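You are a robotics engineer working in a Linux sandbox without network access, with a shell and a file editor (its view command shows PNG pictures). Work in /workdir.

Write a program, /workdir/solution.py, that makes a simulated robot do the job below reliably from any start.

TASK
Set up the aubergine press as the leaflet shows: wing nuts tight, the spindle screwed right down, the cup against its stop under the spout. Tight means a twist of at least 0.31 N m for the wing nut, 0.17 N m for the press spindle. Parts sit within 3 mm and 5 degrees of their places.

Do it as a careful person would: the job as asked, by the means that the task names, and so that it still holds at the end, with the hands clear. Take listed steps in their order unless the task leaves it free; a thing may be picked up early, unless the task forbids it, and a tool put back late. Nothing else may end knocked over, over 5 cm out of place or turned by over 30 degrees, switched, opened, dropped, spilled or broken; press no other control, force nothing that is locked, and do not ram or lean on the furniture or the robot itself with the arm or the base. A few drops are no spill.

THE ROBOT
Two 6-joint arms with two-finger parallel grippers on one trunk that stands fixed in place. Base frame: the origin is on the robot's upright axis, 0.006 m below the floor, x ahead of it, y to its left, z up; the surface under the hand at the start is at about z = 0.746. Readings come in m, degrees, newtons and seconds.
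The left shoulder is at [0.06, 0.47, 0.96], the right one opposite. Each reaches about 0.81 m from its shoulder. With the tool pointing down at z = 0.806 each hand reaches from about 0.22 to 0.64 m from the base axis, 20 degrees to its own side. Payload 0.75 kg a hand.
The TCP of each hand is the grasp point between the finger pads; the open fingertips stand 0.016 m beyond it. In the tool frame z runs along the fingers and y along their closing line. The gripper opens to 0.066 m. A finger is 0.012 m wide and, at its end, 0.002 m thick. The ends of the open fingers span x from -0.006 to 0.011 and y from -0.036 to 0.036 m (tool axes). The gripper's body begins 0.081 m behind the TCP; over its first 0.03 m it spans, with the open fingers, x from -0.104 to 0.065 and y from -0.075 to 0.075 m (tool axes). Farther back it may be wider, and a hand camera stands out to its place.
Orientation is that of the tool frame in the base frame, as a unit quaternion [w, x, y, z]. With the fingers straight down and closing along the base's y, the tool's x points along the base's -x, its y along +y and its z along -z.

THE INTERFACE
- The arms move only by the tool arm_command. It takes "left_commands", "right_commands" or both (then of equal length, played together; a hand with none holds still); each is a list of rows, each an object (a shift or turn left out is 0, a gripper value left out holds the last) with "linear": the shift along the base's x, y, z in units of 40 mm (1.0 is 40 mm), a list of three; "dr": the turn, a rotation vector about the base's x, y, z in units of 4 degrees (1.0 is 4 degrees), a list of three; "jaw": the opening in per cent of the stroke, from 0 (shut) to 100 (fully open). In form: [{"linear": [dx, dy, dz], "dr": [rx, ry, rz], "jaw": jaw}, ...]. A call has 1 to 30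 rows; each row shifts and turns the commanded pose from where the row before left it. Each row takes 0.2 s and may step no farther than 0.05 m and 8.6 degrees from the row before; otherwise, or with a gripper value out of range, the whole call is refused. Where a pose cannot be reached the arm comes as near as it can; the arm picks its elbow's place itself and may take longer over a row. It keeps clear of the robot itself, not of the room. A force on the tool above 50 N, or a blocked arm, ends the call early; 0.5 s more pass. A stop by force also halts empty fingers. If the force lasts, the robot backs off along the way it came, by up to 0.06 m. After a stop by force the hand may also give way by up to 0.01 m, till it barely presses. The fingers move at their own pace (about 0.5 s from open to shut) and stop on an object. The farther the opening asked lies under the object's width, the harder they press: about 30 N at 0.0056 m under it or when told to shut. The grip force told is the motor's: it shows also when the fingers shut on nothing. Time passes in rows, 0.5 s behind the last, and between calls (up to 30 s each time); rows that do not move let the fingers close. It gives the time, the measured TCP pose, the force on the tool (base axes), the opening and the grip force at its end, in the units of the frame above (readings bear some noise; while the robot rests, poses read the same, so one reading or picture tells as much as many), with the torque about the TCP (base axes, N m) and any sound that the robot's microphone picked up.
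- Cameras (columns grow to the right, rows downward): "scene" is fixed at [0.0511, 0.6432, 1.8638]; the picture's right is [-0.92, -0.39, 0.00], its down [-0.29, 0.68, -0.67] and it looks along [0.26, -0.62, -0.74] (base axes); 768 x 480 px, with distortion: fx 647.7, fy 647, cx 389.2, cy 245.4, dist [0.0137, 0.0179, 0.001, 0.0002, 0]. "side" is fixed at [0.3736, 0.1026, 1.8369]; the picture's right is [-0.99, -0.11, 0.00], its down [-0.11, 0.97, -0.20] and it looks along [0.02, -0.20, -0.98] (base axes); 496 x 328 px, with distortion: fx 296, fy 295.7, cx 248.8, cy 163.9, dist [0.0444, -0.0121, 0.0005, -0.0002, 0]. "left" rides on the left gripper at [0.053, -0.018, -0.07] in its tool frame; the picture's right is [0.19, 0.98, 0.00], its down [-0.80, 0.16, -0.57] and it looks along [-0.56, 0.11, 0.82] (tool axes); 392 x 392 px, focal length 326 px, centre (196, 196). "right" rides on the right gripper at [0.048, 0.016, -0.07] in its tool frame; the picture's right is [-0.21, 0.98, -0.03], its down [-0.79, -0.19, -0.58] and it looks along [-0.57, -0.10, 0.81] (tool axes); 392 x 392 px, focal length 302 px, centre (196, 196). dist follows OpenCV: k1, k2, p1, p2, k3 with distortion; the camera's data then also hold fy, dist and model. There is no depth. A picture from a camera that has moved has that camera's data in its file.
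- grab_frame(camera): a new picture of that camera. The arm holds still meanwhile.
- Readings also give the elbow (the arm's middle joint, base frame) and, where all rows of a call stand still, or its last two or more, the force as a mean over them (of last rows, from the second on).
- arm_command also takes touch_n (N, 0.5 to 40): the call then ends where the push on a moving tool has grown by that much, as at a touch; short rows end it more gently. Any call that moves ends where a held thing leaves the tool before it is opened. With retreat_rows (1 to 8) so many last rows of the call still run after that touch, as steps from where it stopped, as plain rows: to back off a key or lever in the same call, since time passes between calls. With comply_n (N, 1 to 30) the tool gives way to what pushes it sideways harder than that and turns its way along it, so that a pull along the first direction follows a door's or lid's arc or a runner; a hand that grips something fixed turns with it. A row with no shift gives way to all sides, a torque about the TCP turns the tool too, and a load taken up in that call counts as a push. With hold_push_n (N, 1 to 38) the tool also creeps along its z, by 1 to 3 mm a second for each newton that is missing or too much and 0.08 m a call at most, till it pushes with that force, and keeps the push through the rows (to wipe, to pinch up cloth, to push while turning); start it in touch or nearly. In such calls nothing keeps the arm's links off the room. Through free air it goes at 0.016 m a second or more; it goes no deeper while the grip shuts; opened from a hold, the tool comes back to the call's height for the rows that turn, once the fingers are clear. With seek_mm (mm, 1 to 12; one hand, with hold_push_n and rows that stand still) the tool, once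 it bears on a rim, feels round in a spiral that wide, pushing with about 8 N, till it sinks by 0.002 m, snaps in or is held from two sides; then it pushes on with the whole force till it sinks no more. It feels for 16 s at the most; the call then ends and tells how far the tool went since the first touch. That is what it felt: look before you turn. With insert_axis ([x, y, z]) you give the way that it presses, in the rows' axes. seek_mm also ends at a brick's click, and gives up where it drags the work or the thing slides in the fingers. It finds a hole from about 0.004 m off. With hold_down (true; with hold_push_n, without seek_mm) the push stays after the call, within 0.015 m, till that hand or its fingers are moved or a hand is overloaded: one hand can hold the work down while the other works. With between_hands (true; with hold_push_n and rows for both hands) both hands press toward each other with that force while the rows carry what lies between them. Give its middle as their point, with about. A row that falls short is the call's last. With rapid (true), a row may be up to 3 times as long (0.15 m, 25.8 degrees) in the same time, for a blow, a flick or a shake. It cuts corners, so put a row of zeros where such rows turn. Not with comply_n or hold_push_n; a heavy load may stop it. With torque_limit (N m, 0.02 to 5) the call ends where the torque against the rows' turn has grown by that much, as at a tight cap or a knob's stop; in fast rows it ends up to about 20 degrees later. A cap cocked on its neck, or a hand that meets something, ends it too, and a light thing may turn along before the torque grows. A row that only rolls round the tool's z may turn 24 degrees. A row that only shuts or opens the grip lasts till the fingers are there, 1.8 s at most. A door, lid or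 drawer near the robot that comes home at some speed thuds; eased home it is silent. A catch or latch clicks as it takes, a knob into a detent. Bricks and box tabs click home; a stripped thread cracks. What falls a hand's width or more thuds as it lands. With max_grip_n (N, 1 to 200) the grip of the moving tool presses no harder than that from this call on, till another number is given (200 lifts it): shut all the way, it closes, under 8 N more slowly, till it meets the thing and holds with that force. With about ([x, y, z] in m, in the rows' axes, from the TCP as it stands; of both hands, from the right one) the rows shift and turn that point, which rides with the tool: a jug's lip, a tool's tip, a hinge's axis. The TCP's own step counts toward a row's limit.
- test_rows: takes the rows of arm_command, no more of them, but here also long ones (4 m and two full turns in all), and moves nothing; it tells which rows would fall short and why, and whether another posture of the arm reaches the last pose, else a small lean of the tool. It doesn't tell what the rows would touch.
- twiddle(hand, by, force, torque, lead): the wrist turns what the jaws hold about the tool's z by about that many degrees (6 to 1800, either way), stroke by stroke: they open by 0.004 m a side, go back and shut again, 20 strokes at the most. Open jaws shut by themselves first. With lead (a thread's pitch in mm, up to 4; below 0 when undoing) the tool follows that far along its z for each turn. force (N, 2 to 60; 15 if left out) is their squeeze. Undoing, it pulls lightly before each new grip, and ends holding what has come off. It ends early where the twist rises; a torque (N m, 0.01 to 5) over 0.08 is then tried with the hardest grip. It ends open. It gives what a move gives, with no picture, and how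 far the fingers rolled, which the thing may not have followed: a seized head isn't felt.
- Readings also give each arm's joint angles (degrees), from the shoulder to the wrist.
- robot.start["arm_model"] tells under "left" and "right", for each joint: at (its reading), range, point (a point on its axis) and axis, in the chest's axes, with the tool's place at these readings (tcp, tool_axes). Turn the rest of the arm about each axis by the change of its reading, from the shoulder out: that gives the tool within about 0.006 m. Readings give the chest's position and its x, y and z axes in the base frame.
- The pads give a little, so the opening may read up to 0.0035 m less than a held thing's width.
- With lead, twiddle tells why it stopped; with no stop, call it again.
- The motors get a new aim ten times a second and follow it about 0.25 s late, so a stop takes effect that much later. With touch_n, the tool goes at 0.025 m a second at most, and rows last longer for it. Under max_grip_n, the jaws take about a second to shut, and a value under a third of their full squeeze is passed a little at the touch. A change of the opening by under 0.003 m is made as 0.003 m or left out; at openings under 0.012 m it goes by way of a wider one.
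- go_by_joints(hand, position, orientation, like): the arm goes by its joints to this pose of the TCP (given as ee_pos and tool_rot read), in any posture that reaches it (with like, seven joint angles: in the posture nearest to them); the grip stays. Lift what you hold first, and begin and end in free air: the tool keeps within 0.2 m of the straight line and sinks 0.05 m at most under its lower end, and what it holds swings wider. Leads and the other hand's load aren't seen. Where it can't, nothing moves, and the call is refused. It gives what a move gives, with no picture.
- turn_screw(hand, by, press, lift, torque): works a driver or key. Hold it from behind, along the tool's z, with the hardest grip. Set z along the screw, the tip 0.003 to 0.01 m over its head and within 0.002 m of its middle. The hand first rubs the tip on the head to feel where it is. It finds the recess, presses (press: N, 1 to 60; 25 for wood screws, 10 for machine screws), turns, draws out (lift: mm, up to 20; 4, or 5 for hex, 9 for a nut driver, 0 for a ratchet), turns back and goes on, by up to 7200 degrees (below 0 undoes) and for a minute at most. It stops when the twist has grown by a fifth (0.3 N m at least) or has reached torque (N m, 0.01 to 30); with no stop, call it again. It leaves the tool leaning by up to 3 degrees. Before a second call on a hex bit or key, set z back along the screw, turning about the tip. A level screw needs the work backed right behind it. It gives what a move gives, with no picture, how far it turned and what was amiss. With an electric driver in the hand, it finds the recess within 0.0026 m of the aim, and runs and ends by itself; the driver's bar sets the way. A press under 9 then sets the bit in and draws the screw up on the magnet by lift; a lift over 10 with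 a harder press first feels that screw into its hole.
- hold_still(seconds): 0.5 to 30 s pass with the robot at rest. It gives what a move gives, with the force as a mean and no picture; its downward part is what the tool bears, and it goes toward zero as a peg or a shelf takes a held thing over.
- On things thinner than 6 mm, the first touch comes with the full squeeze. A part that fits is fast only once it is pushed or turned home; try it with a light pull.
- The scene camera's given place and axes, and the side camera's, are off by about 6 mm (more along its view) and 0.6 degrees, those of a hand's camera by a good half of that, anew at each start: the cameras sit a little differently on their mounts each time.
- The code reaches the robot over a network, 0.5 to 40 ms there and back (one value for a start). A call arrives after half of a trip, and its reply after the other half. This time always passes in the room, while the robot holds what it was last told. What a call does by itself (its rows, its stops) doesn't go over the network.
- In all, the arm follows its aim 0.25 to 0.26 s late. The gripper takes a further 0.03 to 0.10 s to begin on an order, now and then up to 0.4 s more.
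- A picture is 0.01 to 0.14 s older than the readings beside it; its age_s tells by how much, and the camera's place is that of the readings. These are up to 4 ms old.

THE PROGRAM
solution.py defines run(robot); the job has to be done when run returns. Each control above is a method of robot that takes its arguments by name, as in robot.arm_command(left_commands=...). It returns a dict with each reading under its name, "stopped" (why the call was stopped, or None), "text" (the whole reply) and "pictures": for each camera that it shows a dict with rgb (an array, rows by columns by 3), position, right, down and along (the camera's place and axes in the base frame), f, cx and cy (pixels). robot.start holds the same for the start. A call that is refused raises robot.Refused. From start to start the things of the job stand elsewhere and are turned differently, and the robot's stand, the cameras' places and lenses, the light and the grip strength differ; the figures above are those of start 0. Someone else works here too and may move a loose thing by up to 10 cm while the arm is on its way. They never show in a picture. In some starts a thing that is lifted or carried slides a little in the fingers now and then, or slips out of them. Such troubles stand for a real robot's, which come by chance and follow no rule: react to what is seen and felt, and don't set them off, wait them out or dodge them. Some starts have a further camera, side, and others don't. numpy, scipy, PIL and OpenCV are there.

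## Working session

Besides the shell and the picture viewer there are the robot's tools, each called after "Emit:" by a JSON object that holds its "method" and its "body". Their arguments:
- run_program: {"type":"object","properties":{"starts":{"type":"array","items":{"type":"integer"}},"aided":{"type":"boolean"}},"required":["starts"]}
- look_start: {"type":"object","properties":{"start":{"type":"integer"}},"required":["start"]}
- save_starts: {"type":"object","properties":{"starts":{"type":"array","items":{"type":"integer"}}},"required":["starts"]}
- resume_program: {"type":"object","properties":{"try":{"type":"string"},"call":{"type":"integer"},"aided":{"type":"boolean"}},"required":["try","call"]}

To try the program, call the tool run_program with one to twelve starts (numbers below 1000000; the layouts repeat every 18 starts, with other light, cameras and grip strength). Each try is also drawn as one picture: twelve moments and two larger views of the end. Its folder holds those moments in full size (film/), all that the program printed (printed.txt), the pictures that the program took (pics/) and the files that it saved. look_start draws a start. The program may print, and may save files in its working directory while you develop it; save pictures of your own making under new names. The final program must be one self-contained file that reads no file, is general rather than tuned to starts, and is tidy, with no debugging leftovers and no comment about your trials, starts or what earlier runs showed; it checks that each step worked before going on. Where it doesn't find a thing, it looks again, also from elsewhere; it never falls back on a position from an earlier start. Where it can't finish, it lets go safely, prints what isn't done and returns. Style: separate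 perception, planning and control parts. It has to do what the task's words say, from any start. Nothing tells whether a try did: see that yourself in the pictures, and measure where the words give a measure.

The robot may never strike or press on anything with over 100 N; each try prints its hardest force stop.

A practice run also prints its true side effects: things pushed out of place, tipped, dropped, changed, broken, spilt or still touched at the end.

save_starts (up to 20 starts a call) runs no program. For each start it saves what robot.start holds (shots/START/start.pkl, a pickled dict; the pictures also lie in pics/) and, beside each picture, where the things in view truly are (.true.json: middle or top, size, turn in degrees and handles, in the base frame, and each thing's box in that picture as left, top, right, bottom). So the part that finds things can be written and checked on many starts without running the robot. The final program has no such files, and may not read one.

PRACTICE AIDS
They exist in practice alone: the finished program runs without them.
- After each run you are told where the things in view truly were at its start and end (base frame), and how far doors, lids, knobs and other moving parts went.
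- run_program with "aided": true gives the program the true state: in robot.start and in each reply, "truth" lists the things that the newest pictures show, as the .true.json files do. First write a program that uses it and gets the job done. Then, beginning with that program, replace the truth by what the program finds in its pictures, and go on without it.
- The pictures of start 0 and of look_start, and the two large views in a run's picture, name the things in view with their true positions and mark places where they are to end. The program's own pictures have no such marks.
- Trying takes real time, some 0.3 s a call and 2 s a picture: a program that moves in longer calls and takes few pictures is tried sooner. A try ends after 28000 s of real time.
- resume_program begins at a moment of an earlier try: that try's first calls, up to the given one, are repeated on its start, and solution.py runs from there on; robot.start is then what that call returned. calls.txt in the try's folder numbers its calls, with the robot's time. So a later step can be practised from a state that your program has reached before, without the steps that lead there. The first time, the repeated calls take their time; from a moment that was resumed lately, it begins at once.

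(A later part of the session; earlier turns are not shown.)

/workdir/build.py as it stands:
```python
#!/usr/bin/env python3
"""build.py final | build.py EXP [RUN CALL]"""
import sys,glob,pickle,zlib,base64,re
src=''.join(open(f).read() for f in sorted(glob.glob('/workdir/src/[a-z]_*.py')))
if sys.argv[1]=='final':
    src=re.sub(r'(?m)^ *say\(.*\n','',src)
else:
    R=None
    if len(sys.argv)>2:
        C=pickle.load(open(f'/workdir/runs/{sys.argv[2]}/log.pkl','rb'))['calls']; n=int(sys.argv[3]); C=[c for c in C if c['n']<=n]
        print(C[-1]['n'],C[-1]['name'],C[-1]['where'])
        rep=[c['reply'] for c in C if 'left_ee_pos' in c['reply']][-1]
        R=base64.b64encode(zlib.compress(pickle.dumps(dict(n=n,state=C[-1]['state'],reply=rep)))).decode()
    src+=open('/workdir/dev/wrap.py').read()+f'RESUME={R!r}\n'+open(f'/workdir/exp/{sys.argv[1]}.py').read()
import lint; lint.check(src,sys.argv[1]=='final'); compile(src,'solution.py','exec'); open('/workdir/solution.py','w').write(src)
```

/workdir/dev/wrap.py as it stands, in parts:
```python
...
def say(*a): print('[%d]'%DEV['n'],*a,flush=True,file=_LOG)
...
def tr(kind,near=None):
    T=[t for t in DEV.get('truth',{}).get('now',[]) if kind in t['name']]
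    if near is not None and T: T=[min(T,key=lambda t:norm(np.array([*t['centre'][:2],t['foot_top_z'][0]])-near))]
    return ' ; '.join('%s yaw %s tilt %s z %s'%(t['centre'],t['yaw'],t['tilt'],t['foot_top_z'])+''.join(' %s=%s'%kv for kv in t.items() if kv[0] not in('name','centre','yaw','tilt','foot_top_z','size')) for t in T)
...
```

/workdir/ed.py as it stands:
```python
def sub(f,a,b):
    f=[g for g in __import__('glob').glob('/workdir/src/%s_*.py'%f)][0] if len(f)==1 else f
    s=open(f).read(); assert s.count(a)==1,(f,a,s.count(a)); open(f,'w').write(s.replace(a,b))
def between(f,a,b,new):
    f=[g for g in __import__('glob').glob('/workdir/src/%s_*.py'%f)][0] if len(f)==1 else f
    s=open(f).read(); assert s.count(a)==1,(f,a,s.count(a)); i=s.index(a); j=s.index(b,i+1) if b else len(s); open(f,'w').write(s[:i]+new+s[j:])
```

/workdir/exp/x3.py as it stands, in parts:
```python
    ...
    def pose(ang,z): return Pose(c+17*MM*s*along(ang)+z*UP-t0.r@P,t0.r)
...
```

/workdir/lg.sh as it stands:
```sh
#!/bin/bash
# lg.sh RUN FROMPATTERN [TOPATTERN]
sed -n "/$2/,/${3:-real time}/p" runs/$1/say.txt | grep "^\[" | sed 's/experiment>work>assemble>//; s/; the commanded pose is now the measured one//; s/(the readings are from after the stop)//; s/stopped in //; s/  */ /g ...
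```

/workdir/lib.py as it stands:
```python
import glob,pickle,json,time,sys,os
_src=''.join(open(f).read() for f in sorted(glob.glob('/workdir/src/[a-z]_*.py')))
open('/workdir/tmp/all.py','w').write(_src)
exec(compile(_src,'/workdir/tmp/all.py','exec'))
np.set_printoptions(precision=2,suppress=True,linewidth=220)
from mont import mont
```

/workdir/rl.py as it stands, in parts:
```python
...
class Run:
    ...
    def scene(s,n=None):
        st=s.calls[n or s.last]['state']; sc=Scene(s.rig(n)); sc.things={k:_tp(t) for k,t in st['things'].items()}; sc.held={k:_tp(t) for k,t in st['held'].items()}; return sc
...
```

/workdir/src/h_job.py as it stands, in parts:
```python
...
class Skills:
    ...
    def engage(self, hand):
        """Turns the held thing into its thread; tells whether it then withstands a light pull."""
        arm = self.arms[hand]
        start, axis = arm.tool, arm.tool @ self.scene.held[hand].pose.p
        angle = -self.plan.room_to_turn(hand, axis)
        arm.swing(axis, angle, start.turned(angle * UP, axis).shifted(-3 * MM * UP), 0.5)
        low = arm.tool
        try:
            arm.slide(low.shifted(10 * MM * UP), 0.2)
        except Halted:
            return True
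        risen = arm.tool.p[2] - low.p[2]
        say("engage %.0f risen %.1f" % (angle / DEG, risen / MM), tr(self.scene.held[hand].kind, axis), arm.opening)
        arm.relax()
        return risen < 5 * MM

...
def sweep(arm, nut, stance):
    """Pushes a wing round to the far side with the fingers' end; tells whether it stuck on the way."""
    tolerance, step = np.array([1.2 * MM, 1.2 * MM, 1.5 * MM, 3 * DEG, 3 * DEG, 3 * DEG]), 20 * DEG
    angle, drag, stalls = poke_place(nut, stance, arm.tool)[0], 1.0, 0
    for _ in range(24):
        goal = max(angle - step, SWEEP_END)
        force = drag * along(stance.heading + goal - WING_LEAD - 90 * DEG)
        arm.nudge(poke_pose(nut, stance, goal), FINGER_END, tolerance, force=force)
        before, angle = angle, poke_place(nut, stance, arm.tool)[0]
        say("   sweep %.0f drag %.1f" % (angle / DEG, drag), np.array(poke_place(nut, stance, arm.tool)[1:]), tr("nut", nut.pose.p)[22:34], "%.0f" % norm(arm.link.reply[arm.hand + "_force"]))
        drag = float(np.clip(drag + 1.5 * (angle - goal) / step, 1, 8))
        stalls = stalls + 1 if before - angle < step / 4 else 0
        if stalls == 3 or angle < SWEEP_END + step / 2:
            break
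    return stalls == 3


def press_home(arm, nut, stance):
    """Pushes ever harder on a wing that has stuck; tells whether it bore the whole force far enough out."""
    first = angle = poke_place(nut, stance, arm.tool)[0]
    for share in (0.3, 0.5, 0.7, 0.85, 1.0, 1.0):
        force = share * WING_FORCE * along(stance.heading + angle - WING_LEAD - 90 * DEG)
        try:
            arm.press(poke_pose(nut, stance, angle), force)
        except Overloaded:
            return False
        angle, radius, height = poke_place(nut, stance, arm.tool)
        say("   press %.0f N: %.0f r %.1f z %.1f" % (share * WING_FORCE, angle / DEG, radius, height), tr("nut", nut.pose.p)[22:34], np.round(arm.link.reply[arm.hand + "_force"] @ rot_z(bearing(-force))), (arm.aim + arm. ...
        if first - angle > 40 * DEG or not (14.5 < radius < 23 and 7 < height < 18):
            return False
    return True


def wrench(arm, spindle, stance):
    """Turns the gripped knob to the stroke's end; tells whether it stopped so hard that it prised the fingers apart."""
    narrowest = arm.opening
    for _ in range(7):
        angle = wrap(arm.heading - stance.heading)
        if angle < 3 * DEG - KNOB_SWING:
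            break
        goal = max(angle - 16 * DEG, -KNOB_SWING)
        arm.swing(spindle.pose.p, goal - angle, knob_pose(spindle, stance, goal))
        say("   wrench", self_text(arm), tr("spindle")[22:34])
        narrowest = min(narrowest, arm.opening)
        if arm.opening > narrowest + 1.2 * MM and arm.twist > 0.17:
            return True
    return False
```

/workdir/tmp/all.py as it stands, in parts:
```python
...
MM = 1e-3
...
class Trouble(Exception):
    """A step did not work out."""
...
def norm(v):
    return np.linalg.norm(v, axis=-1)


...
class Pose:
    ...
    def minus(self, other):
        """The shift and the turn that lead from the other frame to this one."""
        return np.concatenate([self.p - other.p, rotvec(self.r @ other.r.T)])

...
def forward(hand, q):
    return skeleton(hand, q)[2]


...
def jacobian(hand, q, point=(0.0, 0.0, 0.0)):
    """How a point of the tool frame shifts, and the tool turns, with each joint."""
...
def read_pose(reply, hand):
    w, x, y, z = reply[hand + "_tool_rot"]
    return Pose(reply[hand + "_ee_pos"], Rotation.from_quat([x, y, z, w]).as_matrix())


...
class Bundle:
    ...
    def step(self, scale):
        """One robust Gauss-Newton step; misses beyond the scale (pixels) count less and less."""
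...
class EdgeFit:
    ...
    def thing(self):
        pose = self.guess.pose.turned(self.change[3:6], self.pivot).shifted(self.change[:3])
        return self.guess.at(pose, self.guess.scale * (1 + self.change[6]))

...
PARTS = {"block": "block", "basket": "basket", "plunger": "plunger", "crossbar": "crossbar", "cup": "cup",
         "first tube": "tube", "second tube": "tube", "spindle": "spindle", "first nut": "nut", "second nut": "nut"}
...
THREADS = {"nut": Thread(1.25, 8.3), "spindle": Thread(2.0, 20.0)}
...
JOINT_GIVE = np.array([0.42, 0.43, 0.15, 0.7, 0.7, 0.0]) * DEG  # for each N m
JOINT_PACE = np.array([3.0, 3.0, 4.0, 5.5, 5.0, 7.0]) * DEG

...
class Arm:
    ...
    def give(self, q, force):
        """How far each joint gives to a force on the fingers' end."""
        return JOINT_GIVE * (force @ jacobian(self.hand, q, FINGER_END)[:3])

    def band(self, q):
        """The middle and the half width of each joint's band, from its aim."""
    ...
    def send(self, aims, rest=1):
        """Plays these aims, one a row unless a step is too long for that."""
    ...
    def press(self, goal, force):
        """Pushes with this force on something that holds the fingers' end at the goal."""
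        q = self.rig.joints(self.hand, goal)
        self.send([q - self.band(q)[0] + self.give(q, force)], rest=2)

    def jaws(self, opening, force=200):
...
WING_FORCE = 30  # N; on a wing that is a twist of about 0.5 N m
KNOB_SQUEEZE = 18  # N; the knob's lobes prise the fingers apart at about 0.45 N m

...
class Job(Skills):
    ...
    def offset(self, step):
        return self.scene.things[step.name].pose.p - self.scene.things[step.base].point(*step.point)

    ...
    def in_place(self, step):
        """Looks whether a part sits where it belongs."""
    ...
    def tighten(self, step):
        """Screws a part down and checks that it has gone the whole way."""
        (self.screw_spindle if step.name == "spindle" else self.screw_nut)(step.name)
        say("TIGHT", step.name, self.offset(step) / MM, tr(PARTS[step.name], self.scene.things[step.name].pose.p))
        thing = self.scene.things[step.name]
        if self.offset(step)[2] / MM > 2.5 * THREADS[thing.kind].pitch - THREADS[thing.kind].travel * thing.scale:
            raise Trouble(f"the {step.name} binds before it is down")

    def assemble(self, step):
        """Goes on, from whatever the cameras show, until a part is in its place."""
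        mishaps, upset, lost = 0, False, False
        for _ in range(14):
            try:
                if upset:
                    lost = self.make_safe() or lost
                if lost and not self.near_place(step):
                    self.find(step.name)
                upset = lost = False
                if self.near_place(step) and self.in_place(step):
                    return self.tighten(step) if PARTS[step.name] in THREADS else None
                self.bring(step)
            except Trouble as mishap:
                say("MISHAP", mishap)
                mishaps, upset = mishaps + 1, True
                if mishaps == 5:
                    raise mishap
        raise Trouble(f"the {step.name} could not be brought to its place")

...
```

```bash
cd /workdir; ls runs | tail -3; grep -v "fit#" runs/020_start12/say.txt | cut -c1-170 | sed -n '1,40p'; echo ...; grep "STROKE\|MISHAP\|STOPPED" runs/020_start12/say.txt | cut -c1-170; grep -v "fit#" runs/020_start12/say.txt | grep -n "STROKE True" | head -2
```

```text
018_start12
019_start12
020_start12
[512] left -1.1 [0.575, 0.022, 0.93] yaw -37.0 tilt 0 z [0.919, 0.94]
[514] engage -35 risen 0.5 [0.575, 0.022, 0.93] yaw -72.0 tilt 0 z [0.919, 0.94] 0.0154
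[515] True True
[520] ===== first nut clock 1018
[525] CHECK first nut [-0.33 -0.07 -1.31] tilt 0.8 [0.575, 0.022, 0.93] yaw -72.0 tilt 0 z [0.919, 0.94]
[525] STANCE left [ 45.   -41.29] -41
[528] STROKE False 186 [572.01  20.06 919.92] 107 [0.575, 0.022, 0.93] yaw -72.0 tilt 0 z [0.919, 0.94]
[533]    sweep 168 drag 1.0 [16.66 13.66] aw -73.0 til 11
[534]    sweep 162 drag 1.2 [15.72 14.35] aw -81.0 til 12
[535]    sweep 145 drag 2.2 [17.17 12.84] aw -98.0 til 14
[536]    sweep 121 drag 2.4 [19.28 14.16] yaw -118.0 t 9
[537]    sweep 104 drag 2.1 [18.12 11.13] yaw -135.0 t 17
[538]    sweep 85 drag 2.4 [16.77 11.22] yaw -155.0 t 12
[539]    sweep 65 drag 2.4 [17.87 13.49] yaw -173.0 t 5
[540]    sweep 45 drag 2.4 [16.82 13.58] yaw 168.0 ti 17
[541]    sweep 34 drag 2.4 [16.78 13.28] yaw 159.0 ti 15
[545] STROKE False 237 [571.73  20.52 919.82] 158 [0.575, 0.022, 0.929] yaw 158.0 tilt 0 z [0.919, 0.94]
[549]    sweep 212 drag 1.0 [17.23 16.76] yaw 147.0 ti 15
[550]    sweep 193 drag 1.0 [17.08 15.  ] yaw 132.0 ti 12
[551]    sweep 180 drag 1.1 [17.9  13.62] yaw 121.0 ti 5
[552]    sweep 166 drag 1.6 [16.77 13.53] yaw 105.0 ti 14
[553]    sweep 154 drag 2.0 [16.03 13.58] yaw 91.0 til 12
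[554]    sweep 131 drag 2.6 [17.87 13.41] yaw 71.0 til 9
[555]    sweep 112 drag 2.4 [17.55 11.93] yaw 53.0 til 14
[556]    sweep 93 drag 2.5 [16.82 13.59] yaw 34.0 til 8
[557]    sweep 73 drag 2.5 [16.71 15.21] yaw 14.0 til 6
[558]    sweep 51 drag 2.5 [16.36 14.29] yaw -5.0 til 11
[559]    sweep 26 drag 2.4 [16.68 14.28] yaw -28.0 ti 7
[563] STROKE False 231 [571.37  20.61 919.5 ] 152 [0.575, 0.022, 0.929] yaw -28.0 tilt 0 z [0.918, 0.939]
[567]    sweep 207 drag 1.0 [18.61 11.52] yaw -37.0 ti 9
[568]    sweep 187 drag 1.0 [16.85 17.24] yaw -51.0 ti 15
[569]    sweep 178 drag 1.0 [15.86 17.03] yaw -59.0 ti 10
[570]    sweep 166 drag 1.9 [17.04 14.69] yaw -74.0 ti 9
[571]    sweep 138 drag 2.4 [17.84 15.18] yaw -101.0 t 5
[572]    sweep 119 drag 1.9 [17.39 11.8 ] yaw -119.0 t 11
[573]    sweep 99 drag 1.9 [17.5  11.56] yaw -138.0 t 14
[574]    sweep 82 drag 2.0 [16.75 11.38] yaw -156.0 t 13
[575]    sweep 63 drag 2.2 [15.74 10.76] yaw -175.0 t 17
[576]    sweep 43 drag 2.2 [16.5  11.51] yaw 167.0 ti 9
[577]    sweep 30 drag 2.2 [18.35 13.74] yaw 156.0 ti 4
...
[528] STROKE False 186 [572.01  20.06 919.92] 107 [0.575, 0.022, 0.93] yaw -72.0 tilt 0 z [0.919, 0.94]
[545] STROKE False 237 [571.73  20.52 919.82] 158 [0.575, 0.022, 0.929] yaw 158.0 tilt 0 z [0.919, 0.94]
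[563] STROKE False 231 [571.37  20.61 919.5 ] 152 [0.575, 0.022, 0.929] yaw -28.0 tilt 0 z [0.918, 0.939]
[581] STROKE False 235 [571.2   20.81 919.14] 155 [0.575, 0.022, 0.928] yaw 155.0 tilt 0 z [0.917, 0.939]
[599] STROKE False 232 [571.24  20.85 918.77] 153 [0.575, 0.022, 0.927] yaw -27.0 tilt 0 z [0.917, 0.938]
[616] STROKE False 237 [571.19  21.06 918.07] 158 [0.575, 0.022, 0.927] yaw 158.0 tilt 0 z [0.916, 0.937]
[634] STROKE False 237 [570.91  21.06 917.66] 158 [0.575, 0.022, 0.926] yaw -22.0 tilt 0 z [0.916, 0.937]
[651] STROKE False 243 [570.98  21.03 916.91] 164 [0.575, 0.022, 0.926] yaw 164.0 tilt 0 z [0.915, 0.936]
[669] STROKE False 234 [570.81  21.29 916.35] 155 [0.575, 0.022, 0.925] yaw -25.0 tilt 0 z [0.915, 0.936]
[687] STROKE False 237 [570.44  21.26 915.75] 158 [0.575, 0.022, 0.925] yaw 158.0 tilt 0 z [0.914, 0.935]
[704] STROKE False 244 [570.59  21.13 915.68] 165 [0.575, 0.022, 0.924] yaw -15.0 tilt 0 z [0.913, 0.935]
[722] STROKE False 235 [570.46  21.26 914.93] 156 [0.575, 0.022, 0.923] yaw 156.0 tilt 0 z [0.913, 0.934]
[734] STROKE True 198 [570.64  21.22 914.82] 139 [0.575, 0.022, 0.923] yaw 139.0 tilt 0 z [0.913, 0.934]
[746] STOPPED stopped in row 3 (left hand): the arm was blocked; the commanded pose is now the measured one experiment>assemble>tighten>screw_nut>press_home>press
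[747] MISHAP the left arm was stopped: stopped in row 3 (left hand): the arm was blocked; the commanded pose is now the measured one
[758] STROKE False 210 [572.15  19.92 913.89] 131 [0.575, 0.022, 0.923] yaw 131.0 tilt 0 z [0.913, 0.934]
[769] STROKE True 192 [571.94  20.   914.09] 131 [0.575, 0.022, 0.923] yaw 131.0 tilt 0 z [0.913, 0.934]
[781] STOPPED stopped in row 3 (left hand): the arm was blocked; the commanded pose is now the measured one experiment>assemble>tighten>screw_nut>press_home>press
[782] MISHAP the left arm was stopped: stopped in row 3 (left hand): the arm was blocked; the commanded pose is now the measured one
[793] STROKE False 207 [572.09  20.06 914.13] 128 [0.575, 0.022, 0.923] yaw 128.0 tilt 0 z [0.913, 0.934]
[804] STROKE True 190 [572.08  20.22 914.32] 128 [0.575, 0.022, 0.923] yaw 128.0 tilt 0 z [0.913, 0.934]
[816] STOPPED stopped in row 3 (left hand): the arm was blocked; the commanded pose is now the measured one experiment>assemble>tighten>screw_nut>press_home>press
[817] MISHAP the left arm was stopped: stopped in row 3 (left hand): the arm was blocked; the commanded pose is now the measured one
[828] STROKE False 207 [572.15  19.88 913.93] 127 [0.575, 0.022, 0.923] yaw 128.0 tilt 0 z [0.913, 0.934]
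[839] STROKE True 190 [571.89  19.99 914.19] 127 [0.575, 0.022, 0.923] yaw 128.0 tilt 0 z [0.913, 0.934]
[851] STOPPED stopped in row 3 (left hand): the arm was blocked; the commanded pose is now the measured one experiment>assemble>tighten>screw_nut>press_home>press
[852] MISHAP the left arm was stopped: stopped in row 3 (left hand): the arm was blocked; the commanded pose is now the measured one
[863] STROKE False 206 [572.06  20.12 913.99] 126 [0.575, 0.022, 0.923] yaw 127.0 tilt 0 z [0.913, 0.934]
[875] STROKE True 189 [572.03  20.14 914.28] 126 [0.575, 0.022, 0.923] yaw 127.0 tilt 0 z [0.913, 0.934]
[887] STOPPED stopped in row 3 (left hand): the arm was blocked; the commanded pose is now the measured one experiment>assemble>tighten>screw_nut>press_home>press
[888] MISHAP the left arm was stopped: stopped in row 3 (left hand): the arm was blocked; the commanded pose is now the measured one
140:[734] STROKE True 198 [570.64  21.22 914.82] 139 [0.575, 0.022, 0.923] yaw 139.0 tilt 0 z [0.913, 0.934]
158:[769] STROKE True 192 [571.94  20.   914.09] 131 [0.575, 0.022, 0.923] yaw 131.0 tilt 0 z [0.913, 0.934]
```

```bash
cd /workdir && grep -v "fit#" runs/020_start12/say.txt | cut -c1-170 | sed -n '132,151p;158,168p'; cat > tmp/t.py <<'E'
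from rl import *
R=Run('020_start12'); h='left'
for n in (743,744,745,746,747,779,780,781):
    c=R.calls[n]; r=c['reply']; a=c['state']['arms'][h]['aim']
    print(n,c['name'],forward(h,a).minus(read_pose(r,h))*[1e3,1e3,1e3,57.3,57.3,57.3],r[h+'_force'],[np.round(np.array(x['linear'])*40,1) for x in c['args'].get(h+'_commands',[])][:1])
print(R.calls[746]['reply']['text'][:700])
E
./py tmp/t.py
```

```text
[717]    sweep 46 drag 1.8 [15.08 16.64] yaw 175.0 ti 17
[718]    sweep 30 drag 1.1 [17.5  12.93] yaw 156.0 ti 16
[722] STROKE False 235 [570.46  21.26 914.93] 156 [0.575, 0.022, 0.923] yaw 156.0 tilt 0 z [0.913, 0.934]
[726]    sweep 212 drag 1.0 [16.05 16.  ] yaw 146.0 ti 17
[727]    sweep 202 drag 1.0 [16.86 14.48] yaw 141.0 ti 15
[728]    sweep 199 drag 1.7 [17.29 14.48] yaw 140.0 ti 6
[729]    sweep 198 drag 3.0 [17.98 14.58] yaw 140.0 ti 7
[730]    sweep 196 drag 4.4 [17.82 14.58] yaw 139.0 ti 16
[734] STROKE True 198 [570.64  21.22 914.82] 139 [0.575, 0.022, 0.923] yaw 139.0 tilt 0 z [0.913, 0.934]
[738]    sweep 180 drag 1.0 [17.98 11.79] yaw 139.0 ti 8
[739]    sweep 178 drag 1.0 [18.56 12.44] yaw 139.0 ti 17
[740]    sweep 178 drag 2.4 [18.55 12.42] yaw 139.0 ti 13
[741]    sweep 177 drag 3.9 [18.57 12.55] yaw 139.0 ti 8
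[742]    press 9 N: 178 r 17.1 z 12.2 yaw 137.0 ti [14. 14.  3.] [-2.58 -0.44  0.99 -1.11 -0.37  0.32]
[743]    press 15 N: 173 r 17.2 z 12.4 yaw 134.0 ti [18. 10.  2.] [-4.1  -0.18  0.49 -1.46  0.63  0.35]
[744]    press 21 N: 170 r 17.5 z 12.4 yaw 133.0 ti [25. 26.  3.] [-5.9  -0.1   0.14 -1.23  1.24  0.29]
[745]    press 26 N: 170 r 17.5 z 12.6 yaw 132.0 ti [27. 20.  0.] [-7.22 -0.11  0.06 -1.26  1.45 -0.15]
[746] STOPPED stopped in row 3 (left hand): the arm was blocked; the commanded pose is now the measured one experiment>assemble>tighten>screw_nut>press_home>press
[747] MISHAP the left arm was stopped: stopped in row 3 (left hand): the arm was blocked; the commanded pose is now the measured one
[755] CHECK first nut [-0.39  0.38 -7.13] tilt 0.9 [0.575, 0.022, 0.923] yaw 131.0 tilt 0 z [0.913, 0.934]
[769] STROKE True 192 [571.94  20.   914.09] 131 [0.575, 0.022, 0.923] yaw 131.0 tilt 0 z [0.913, 0.934]
[773]    sweep 175 drag 1.0 [17.45 12.01] yaw 131.0 ti 4
[774]    sweep 174 drag 1.3 [17.59 11.8 ] yaw 131.0 ti 14
[775]    sweep 174 drag 2.7 [17.67 11.89] yaw 131.0 ti 6
[776]    sweep 174 drag 4.2 [17.48 11.91] yaw 131.0 ti 14
[777]    press 9 N: 174 r 17.4 z 12.3 yaw 131.0 ti [12. 14.  3.] [-2.65 -0.37  0.74 -0.55 -0.43  0.02]
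[778]    press 15 N: 172 r 17.5 z 12.3 yaw 131.0 ti [18. 19.  4.] [-4.23 -0.15  0.23 -1.02  0.59 -0.08]
[779]    press 21 N: 171 r 17.9 z 12.6 yaw 130.0 ti [22. 11.  0.] [-5.92 -0.11  0.19 -1.42  0.83  0.01]
[780]    press 26 N: 171 r 17.9 z 12.7 yaw 130.0 ti [27. 21.  1.] [-7.18 -0.06  0.01 -1.54  1.24 -0.09]
[781] STOPPED stopped in row 3 (left hand): the arm was blocked; the commanded pose is now the measured one experiment>assemble>tighten>screw_nut>press_home>press
[782] MISHAP the left arm was stopped: stopped in row 3 (left hand): the arm was blocked; the commanded pose is now the measured one
743 arm_command [32.07 39.03 21.27 -0.11 -2.01  4.18] [-4.3, -20.1, 2.4] [array([12.3, 16.8, -0.7])]
744 arm_command [44.53 56.13 21.69  0.03 -1.76  6.33] [0.2, -36.4, 2.8] [array([12.5, 17.7,  0.4])]
745 arm_command [53.34 68.89 22.04  0.46 -1.84  7.46] [-6.3, -32.9, 0.5] [array([ 8.8, 13. ,  0.5])]
746 arm_command [61.82 82.79 22.71  0.38 -1.87  9.3 ] [10.0, -12.2, 1.9] [array([ 8.3, 13. ,  0.2])]
747 go_by_joints [ 0.3   0.1   0.2  -0.   -0.26 -0.11] [-1.3, 2.1, -3.2] []
779 arm_command [45.06 55.49 22.19  0.12 -2.11  5.86] [-9.0, -23.2, 0.0] [array([12. , 16.9,  0. ])]
780 arm_command [53.71 68.19 22.28  0.49 -2.09  7.24] [-6.6, -33.7, 0.7] [array([ 8.6, 12.8,  0.2])]
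781 arm_command [62.58 82.13 23.28  0.88 -2.35  8.5 ] [-0.7, -0.1, -0.6] [array([ 8.3, 12.9,  0.1])]
clock: 1265.5
left_ee_pos: [0.5453, 0.0268, 0.9409]
left_tool_rot: [0.39, 0.181, 0.9, -0.07]
left_force: [10.0, -12.2, 1.9]
left_mean force: [-17.67, -25.65, 0.85]
left_ft_torque: [0.22, 0.23, 0.22]
left_opening: 0.0
left_gripper_force: 25.2
left_joint angles: [48.1, 38.9, 0.0, 66.2, -33.3, 36.3, 45.7]
left_elbow: [0.2169, 0.2958, 1.1561]
right_ee_pos: [0.2991, -0.5678, 1.0858]
right_tool_rot: [-0.004, 0.173, 0.985, 0.003]
right_force: [-1.5, 0.2, -3.6]
right_mean force: [8.35, -1.81, 0.59]
right_ft_torque: [-0.21, -0.27, -0.07]
right_opening: 0.0661
right_gripper_force: 0.1
right_joint angles: [-22.4, -18.6, 0.0, 104.3, 0.2, 94.8, -2.5]
right_elbow: [0.0239, -0.455, 1.2629]
left joints allo
```

```bash
cd /workdir && cat > tmp/e.py <<'E'
from ed import *
sub('g','''        self.send([q - self.band(q)[0] + self.give(q, force)], rest=2)
''','''        lead = self.give(q, force)
        lead *= min(1.0, LONGEST_LEAD / norm(jacobian(self.hand, q)[:3] @ lead))
        self.send([q - self.band(q)[0] + lead], rest=2)
''')
sub('g','''JOINT_PACE =''','''LONGEST_LEAD = 0.088  # an arm that stays 0.1 m behind its aim counts as blocked
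JOINT_PACE =''')
sub('h','''        except Overloaded:
            return False
        angle, radius''','''        except Halted:
            return False
        angle, radius''')
E
./py tmp/e.py; sed -i 's/tr("nut", nut.pose.p)\[22:34\]/tr("nut", nut.pose.p).split("]")[1][:11]/; s/tr("spindle")\[22:34\]/tr("spindle")[20:]/' src/h_job.py; sed -i 's/tr("nut", nut.pose.p).split("\]")\[1\]\[:11\]/(tr("nut", nut.pose.p) + "]").split("]")[1][:11]/' src/h_job.py; python3 build.py s4 014_start12 497
```

```text
497 arm_command experiment>work>assemble>bring>insert>measure>park>move>travel>follow
ATTR? {'detectAndCompute', 'pt', '_replace'}
```

Emit:
{"method": "resume_program", "body": {"try": "014_start12", "call": 497, "aided": true}}

```text
start 12: the program ran to its end; ended at 2518 s after 1016 calls; force stops 0; side effects: none; picture: runs/021_start12/film.png
truly, at the start (base frame, m): press basket middle [0.491, 0.196, 0.778], turned -65.0 degrees; wooden plunger middle [0.702, 0.18, 0.762], turned -96.0 degrees; spacer tube middle [0.571, -0.245, 0.843], turned -167.0 degrees; spacer tube middle [0.576, -0.282, 0.843], turned 90.0 degrees; crossbar middle [0.382, -0.374, 0.749], turned -109.0 degrees; drip cup middle [0.576, 0.215, 0.76], turned -67.0 degrees; wing nut middle [0.497, 0.328, 0.752], turned -96.0 degrees; wing nut middle [0.636, 0.302, 0.752], turned -158.0 degrees; press spindle middle [0.615, -0.358, 0.79], turned 150.0 degrees; peg block middle [0.601, -0.305, 0.766], turned -75.0 degrees
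truly, at the end (base frame, m): press basket middle [0.563, -0.061, 0.845], turned -131.0 degrees; wooden plunger middle [0.562, -0.062, 0.877], turned -83.0 degrees; spacer tube middle [0.552, -0.142, 0.828], turned -155.0 degrees; spacer tube middle [0.575, 0.022, 0.828], turned 114.0 degrees; crossbar middle [0.564, -0.059, 0.908], turned 82.0 degrees; drip cup middle [0.469, -0.047, 0.774], turned -119.0 degrees; wing nut middle [0.575, 0.022, 0.923], turned 133.0 degrees; wing nut middle [0.552, -0.143, 0.923], turned -174.0 degrees; press spindle middle [0.564, -0.059, 0.942], turned 59.0 degrees
```

```bash
cd /workdir && ./lg.sh 021_start12 "first nut" | grep -v "fit#\|sweep\|wrench\|STROKE False\|stroke\|opening 4" | cut -c1-170; ./lg.sh 021_start12 "= spindle" "= cup" | grep -v "fit#" | cut -c1-190 > tmp/o.txt; sed -n 8,22p tmp/o.txt; echo ...; tail -14 tmp/o.txt; grep -c stroke tmp/o.txt
```

```text
[516] ===== first nut clock 1015
[521] CHECK first nut [-0.1 -0.04 -1.19] tilt 0.8 [0.575, 0.022, 0.93] yaw -69.0 tilt 0 z [0.919, 0.94]
[521] STANCE left [ 45. -41.27] -41
[728] STROKE True 200 [570.79 20.92 914.79] 141 [0.575, 0.022, 0.923] yaw 142.0 tilt 0 z [0.913, 0.934]
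[736] press 9 N: 178 r 17.9 z 12.6 yaw 140.0 [15. 17. 4.] [-2.64 -0.08 0.18 -0.25 0.37 -0.33]
[737] press 15 N: 173 r 17.7 z 12.6 yaw 136.0 [19. 10. 1.] [-4.14 -0.08 0.37 -1.23 0.65 0.13]
[738] press 21 N: 171 r 18.2 z 13.0 yaw 134.0 [22. -5. -1.] [-5.96 -0.14 0.54 -1.67 0.58 0.6 ]
[739] press 26 N: 169 r 18.6 z 12.9 yaw 133.0 [25. -3. 1.] [-7.25 -0.16 0.51 -1.81 0.65 0.32]
[740] press 30 N: 168 r 18.7 z 13.0 yaw 133.0 [ 27. -12. -2.] [-7.31 -0.18 0.54 -1.85 0.47 0.58]
[741] press 30 N: 168 r 18.6 z 13.1 yaw 133.0 [27. 4. 1.] [-7.33 -0.2 0.58 -1.88 0.41 0.59]
[744] TIGHT first nut [-2.11 0.99 -5.78] [0.575, 0.022, 0.923] yaw 133.0 tilt 0 z [0.913, 0.934]
[744] ===== second nut clock 1267
[744] LEG second nut left 0.04 relay lean 15 cant 0 ((0, 0, 8.5), 0)
[758] opening 15.4 for 16.4
[759] load 0.2 [0.634, 0.302, 0.782] yaw -158.0 tilt 1 z [0.771, 0.792]
[779] left 0.5 [0.293, -0.06, 0.752] yaw 120.0 tilt 1 z [0.741, 0.762]
[784] LEG second nut right 0.22 lean 22 cant 0 ((0, 0, 8.5), 0)
[799] opening 15.4 for 16.4
[800] load 1.0 [0.294, -0.058, 0.781] yaw 120.0 tilt 0 z [0.77, 0.792]
[822] left 0.2 [0.552, -0.142, 0.931] yaw 22.0 tilt 5 z [0.919, 0.943]
[824] engage -55 risen 11.2 [0.553, -0.141, 0.942] yaw -33.0 tilt 5 z [0.931, 0.954] 0.015
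[848] left -1.3 [0.552, -0.143, 0.93] yaw 16.0 tilt 0 z [0.919, 0.94]
[850] engage -55 risen 0.4 [0.552, -0.143, 0.93] yaw -38.0 tilt 0 z [0.919, 0.94] 0.015
[861] CHECK second nut [ 0.1 0.29 -1.19] tilt 0.6 [0.552, -0.143, 0.93] yaw -38.0 tilt 0 z [0.919, 0.94]
[861] STANCE right [24. 33.6] 34
[1066] STROKE True 185 [ 546.37 -146.21 916.01] 16 [0.552, -0.143, 0.923] yaw -164.0 tilt 0 z [0.913, 0.934]
[1075] press 9 N: 167 r 17.5 z 12.4 yaw -166.0 [12. -8. -7.] [ 1.98 -0.02 -0.18 1.23 -0.02 -0.04]
[1076] press 15 N: 163 r 17.1 z 12.6 yaw -169.0 [18. -2. -6.] [ 3.31 -0.13 -0.08 2. -0.34 -0.28]
[1077] press 21 N: 160 r 16.8 z 12.9 yaw -171.0 [23. -0. -5.] [ 4.64 -0.19 -0.11 2.53 -0.7 -0.29]
[1078] press 26 N: 159 r 16.6 z 13.0 yaw -172.0 [25. 4. -4.] [ 5.63 -0.2 -0.3 2.85 -0.93 -0.28]
[1079] press 30 N: 156 r 16.4 z 13.0 yaw -174.0 [29. 6. 0.] [ 6.56 -0.19 -0.51 3.17 -1.01 -0.14]
[1080] press 30 N: 156 r 16.4 z 13.0 yaw -174.0 [31. 2. -0.] [ 6.52 -0.18 -0.63 2.97 -1.17 -0.23]
[1083] TIGHT second nut [-2.59 -0.8 -5.12] [0.552, -0.143, 0.923] yaw -174.0 tilt 0 z [0.913, 0.934]
[1083] ===== spindle clock 1733
[1083] LEG spindle right 0.51 lean 39 cant 0 ((0, 0, 87), 30)
[1097] load 0.4 [0.615, -0.357, 0.838] yaw 149.0 tilt 0 z [0.793, 0.882]
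[1120] left -9.6 [0.564, -0.059, 0.95] yaw -139.0 tilt 0 z [0.906, 0.994]
[1122] engage -35 risen 0.3 [0.564, -0.059, 0.95] yaw -175.0 tilt 0 z [0.906, 0.994] 0.0437
[1133] CHECK spindle [-0.41 -0.13 -9.66] tilt 0.4 [0.564, -0.059, 0.95] yaw -175.0 tilt 0 z [0.906, 0.994]
[1133] STANCE right [42. 39.16] 39
[1461] TIGHT spindle [ -1.12 -1.4 -17.26] [0.564, -0.059, 0.942] yaw 59.0 tilt 0 z [0.898, 0.986]
[1461] ===== cup clock 2419
[1461] LEG cup left 0.12 lean 30 cant 0 ((0, 0, 31), 0)
[1475] load 0.6 [0.576, 0.216, 0.789] yaw -67.0 tilt 0 z [0.77, 0.808]
[1496] left 0.0 [0.449, -0.046, 0.774] yaw -119.0 tilt 0 z [0.756, 0.793]
[1501] centred [ 0.7 -0.18 1.43] [0.469, -0.047, 0.774] yaw -119.0 tilt 0 z [0.756, 0.793]
[1511] CHECK cup [ 0.8 0.65 -0.49] tilt 0.5 [0.469, -0.047, 0.774] yaw -119.0 tilt 0 z [0.756, 0.793]
[1513] real time 1783 s, cpu 28 s
[1133] STANCE right [42. 39.16] 39
[1145] opening 44.4 for 45.5
[1146] wrench head 48.9 F [17.3, 12.1, -0.1] T [0.04, 0.23, 0.11] roll -0.05 open 44.4 ] yaw 169.0 tilt 0 z [0.906, 0.994]
[1147] wrench head 32.9 F [-10.8, -12.4, -2.8] T [0.25, -0.08, 0.06] roll -0.07 open 44.4 ] yaw 153.0 tilt 0 z [0.906, 0.994]
[1148] wrench head 17.0 F [-13.7, -16.2, -4.5] T [0.25, 0.02, 0.21] roll -0.01 open 44.4 ] yaw 137.0 tilt 0 z [0.906, 0.994]
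[1149] wrench head 9.2 F [-6.4, -6.8, 0.0] T [-0.09, 0.04, 0.02] roll 0.07 open 44.4 ] yaw 129.0 tilt 0 z [0.906, 0.994]
[1149] stroke -56 [561.32 -61.83 907.27] 39 [0.564, -0.059, 0.95] yaw 129.0 tilt 0 z [0.906, 0.994]
[1154] opening 44.4 for 45.5
[1155] wrench head 53.6 F [26.2, 18.9, 1.3] T [-0.19, 0.39, 0.07] roll -0.08 open 44.4 ] yaw 113.0 tilt 0 z [0.906, 0.994]
[1156] wrench head 37.6 F [-7.9, -7.7, -3.5] T [0.31, -0.19, 0.05] roll -0.05 open 44.4 ] yaw 97.0 tilt 0 z [0.906, 0.994]
[1157] wrench head 21.8 F [-9.1, -14.4, -3.6] T [0.35, -0.1, 0.22] roll -0.03 open 44.4 ] yaw 81.0 tilt 0 z [0.906, 0.994]
[1158] wrench head 9.6 F [-12.9, -17.4, -4.4] T [0.29, -0.26, 0.24] roll 0.01 open 44.4 ] yaw 69.0 tilt 0 z [0.906, 0.994]
[1158] stroke -60 [560.79 -62.28 907.28] 38 [0.564, -0.059, 0.95] yaw 69.0 tilt 0 z [0.906, 0.994]
[1164] opening 44.4 for 45.5
[1165] wrench head 54.3 F [19.8, 13.4, 2.6] T [-0.48, -0.03, 0.16] roll 0.33 open 44.4 ] yaw 53.0 tilt 0 z [0.906, 0.994]
...
[1441] wrench head 9.2 F [-8.9, -11.6, 0.3] T [0.07, 0.03, 0.06] roll -0.01 open 44.4 2] yaw 128.0 tilt 0 z [0.898, 0.986]
[1441] stroke -61 [560.02 -63.41 900.27] 38 [0.564, -0.059, 0.942] yaw 128.0 tilt 0 z [0.898, 0.986]
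[1446] opening 44.4 for 45.5
[1447] wrench head 52.2 F [17.9, 12.6, 3.6] T [-0.31, 0.53, 0.12] roll -0.06 open 44.4 2] yaw 112.0 tilt 0 z [0.898, 0.986]
[1448] wrench head 36.1 F [-11.2, -10.6, 1.0] T [0.14, -0.06, 0.03] roll -0.03 open 44.4 2] yaw 96.0 tilt 0 z [0.898, 0.986]
[1449] wrench head 20.1 F [-13.9, -16.8, -1.0] T [0.37, -0.17, 0.19] roll -0.05 open 44.4 2] yaw 80.0 tilt 0 z [0.898, 0.986]
[1450] wrench head 9.4 F [-15.4, -18.7, -0.6] T [0.41, -0.25, 0.33] roll -0.00 open 44.4 2] yaw 69.0 tilt 0 z [0.898, 0.986]
[1450] stroke -59 [560.19 -63.1 899.98] 40 [0.564, -0.059, 0.942] yaw 69.0 tilt 0 z [0.898, 0.986]
[1455] opening 44.4 for 45.5
[1456] wrench head 55.4 F [23.5, 15.2, 2.0] T [-0.03, 0.62, 1.04] roll 0.45 open 44.4 2] yaw 59.0 tilt 0 z [0.898, 0.986]
[1457] wrench head 42.3 F [15.8, 11.6, -1.6] T [0.04, -0.11, 1.24] roll 0.94 open 48.3 2] yaw 59.0 tilt 0 z [0.898, 0.986]
[1457] stroke -28 [560.56 -63.03 900. ] 13 [0.564, -0.059, 0.942] yaw 59.0 tilt 0 z [0.898, 0.986]
[1461] TIGHT spindle [ -1.12 -1.4 -17.26] [0.564, -0.059, 0.942] yaw 59.0 tilt 0 z [0.898, 0.986]
[1461] ===== cup clock 2419
33
```

View /workdir/runs/021_start12/film.png

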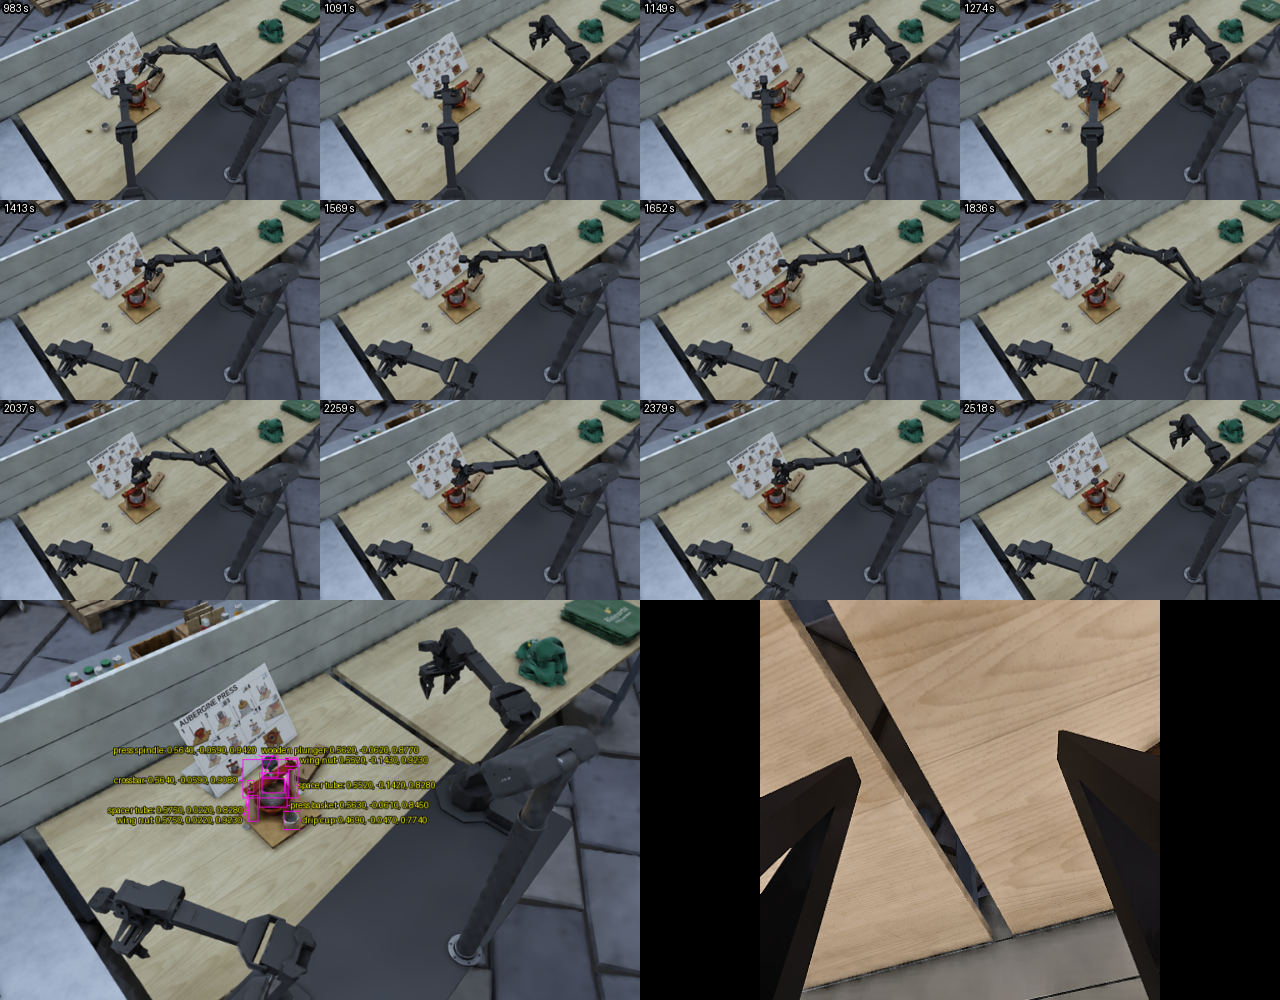

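```bash
cd /workdir && ls runs/021_start12 && cat exp/all.py && cat > tmp/e.py <<'E'
from ed import *
sub('h',"KNOB_SQUEEZE = 18  # N; the knob's lobes prise the fingers apart at about 0.45 N m","KNOB_SQUEEZE = 12  # N; the knob's lobes prise the fingers apart at about 0.6 N m")
between('i','        say("TIGHT"','    def assemble','''        thing = self.scene.things[step.name]
        say("TIGHT", step.name, self.offset(step) / MM, tr(PARTS[step.name], thing.pose.p))
        if not self.in_place(step) or self.offset(step)[2] / MM > 2.5 - THREADS[thing.kind].travel * thing.scale:
            raise Trouble(f"the {step.name} binds before it is down")

''')
E
./py tmp/e.py; sed -n '150,233p' src/d_vision.py; free -m
```

```text
calls.txt
film
film.png
log.pkl
pics
printed.txt
say.txt
solution.py
def experiment(j):
    try:
        j.get_ready()
        for n,t in j.scene.things.items(): say(n,t.pose.p/MM,'%.1f %.3f'%(t.pose.yaw/DEG,t.scale))
        j.work(); print('DONE')
    finally:
        j.clear_hands()
        j.view('scene'); say('clock %.0f'%j.link.reply['clock'])
                pull /= pull.sum(1, keepdims=True) + 0.25
                hits.append(pull.sum())
                rows = np.hstack([motion, normals])
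                a, b = (rows.T * pull.sum(1)) @ rows, rows.T @ (pull * offsets).sum(1)
                gain = np.linalg.solve(a[7:, 7:] + np.eye(2) / 0.3 ** 2, np.column_stack([a[7:, :7], b[7:]]))
                h, g = h + a[:7, :7] - a[:7, 7:] @ gain[:, :7], g + b[:7] - a[:7, 7:] @ gain[:, 7]
                shifts.append(gain)
            self.covariance = np.linalg.inv(h)
            step = self.covariance @ g
            for term, gain in zip(terms, shifts):
                term[4][:] = gain[:, 7] - gain[:, :7] @ step
        self.change = self.change + step
        counts = np.array([len(term[0]) for term in terms])
        self.count = counts.sum()
        self.quality = sum(hits) / (0.8 * self.count + 10)
        self.weakest = ((np.array(hits) + 5) / (0.8 * counts + 5)).min(initial=self.quality)


class TableMap:
    """The edges of several views laid over each other at given heights, to tell where a thing may be."""

    CELL, CORNER, CELLS = 1.5 * MM, np.array([0.17, -0.68]), (580, 860)

    def __init__(self, rig, views):
        self.rig, self.views, self.fields = rig, views, {}

    def field(self, z):
        """The mean edge field, and the mean yellowness, in a level plane."""
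        key = round(z / (2 * MM))
        if key not in self.fields:
            total, count = np.zeros(self.CELLS[::-1] + (3,), np.float32), np.zeros(self.CELLS[::-1], np.float32)
            for view in self.views:
                lens = np.array([[view.f, 0, view.centre[0]], [0, view.f, view.centre[1]], [0, 0, 1]])
                plane = np.column_stack([[self.CELL, 0, 0], [0, self.CELL, 0], [*self.CORNER, z] - view.pose.p])
                warp, flags = lens @ view.pose.r.T @ plane, cv2.INTER_LINEAR | cv2.WARP_INVERSE_MAP
                seen = cv2.warpPerspective(unscreened(self.rig, view), warp, self.CELLS, flags=flags)
                seen *= np.add.outer(*(warp[2, i] * np.arange(self.CELLS[i]) for i in (1, 0))) > -warp[2, 2]
                x, y, w, h = cv2.boundingRect(seen)
                if min(w, h) > 8:
                    image = cv2.warpPerspective(levelled(view), warp @ [[1, 0, x], [0, 1, y], [0, 0, 1]], (w, h),
                                                flags=flags)
                    layers = np.dstack([edge_field(image), np.log((image[..., 1] + 10) / (image[..., 2] + 10))])
                    total[y:y + h, x:x + w] += layers * seen[y:y + h, x:x + w, None]
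                    count += seen
            self.fields[key] = cv2.GaussianBlur(total / (count[..., None] + 1), (0, 0), 0.8)
        return self.fields[key]

    def match(self, thing, yaw):
        """How well the thing's level edges agree with the map at each place."""
        points, tangents = thing.at(Pose(r=rot_z(yaw))).outline(50 * UP)
        half = int(norm(level(points)).max() / self.CELL) + 2
        score, count = 0.0, 0
        for height in np.array(KEY_HEIGHTS[thing.kind]) * thing.scale * MM:
            chosen = (abs(points[:, 2] - height) < 5 * MM) & (abs(tangents[:, 2]) < 0.9)
            twice = 2 * np.arctan2(tangents[chosen, 1], tangents[chosen, 0])
            kernel = np.zeros((2 * half + 1, 2 * half + 1, 2), np.float32)
            cells = (points[chosen, :2] / self.CELL).round().astype(int) + half
            np.add.at(kernel, (cells[:, 1], cells[:, 0]), -np.column_stack([np.cos(twice), np.sin(twice)]))
            field = self.field(thing.pose.p[2] + height)
            score += sum(cv2.filter2D(field[..., i], -1, kernel[..., i], borderType=cv2.BORDER_CONSTANT)
                         for i in (0, 1))
            count += chosen.sum()
        return score / count

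    def match_brass(self, thing, yaw):
        """How much yellower than its surroundings the thing's footprint is at each place."""
        points = thing.at(Pose(r=rot_z(yaw))).surface()
        half = int(norm(level(points)).max() / self.CELL) + 2
        kernel = np.zeros((2 * half + 1, 2 * half + 1), np.float32)
        kernel[tuple(((points[:, 1::-1] / self.CELL).round().astype(int) + half).T)] = 1
        yellow = cv2.GaussianBlur(self.field(thing.pose.p[2] + points[:, 2].mean())[..., 2], (0, 0), 1)
        return cv2.filter2D(cv2.morphologyEx(yellow, cv2.MORPH_TOPHAT, np.ones((25, 25))), -1, kernel / kernel.sum())

    def candidates(self, thing, yaws):
        """Poses of an upright thing whose height and scale are known, the likeliest first."""
        best, best_yaw = np.full(self.CELLS[::-1], -1.0), np.zeros(self.CELLS[::-1])
        for yaw in yaws:
            score = (self.match_brass if thing.kind == "nut" else self.match)(thing, yaw)
            best_yaw[score > best] = yaw
            best = np.maximum(best, score)
        rows, columns = np.nonzero((best == ndimage.maximum_filter(best, 15)) & (best > 0.02))
        for i in np.argsort(-best[rows, columns]):
            place = self.CORNER + self.CELL * np.array([columns[i], rows[i]])
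            yield thing.at(Pose([*place, thing.pose.p[2]], rot_z(best_yaw[rows[i], columns[i]])))
               total        used        free      shared  buff/cache   available
Mem:            3983         297        3753          13         113        3686
Swap:              0           0           0
```

```bash
cd /workdir && python3 build.py all && rm -rf src_v22 && cp -r src src_v22 && df -h /workdir | tail -1
```

```text
ATTR? {'pt', 'detectAndCompute', '_replace'}
/dev/vda        252G  3.0G   79G   4% /
```

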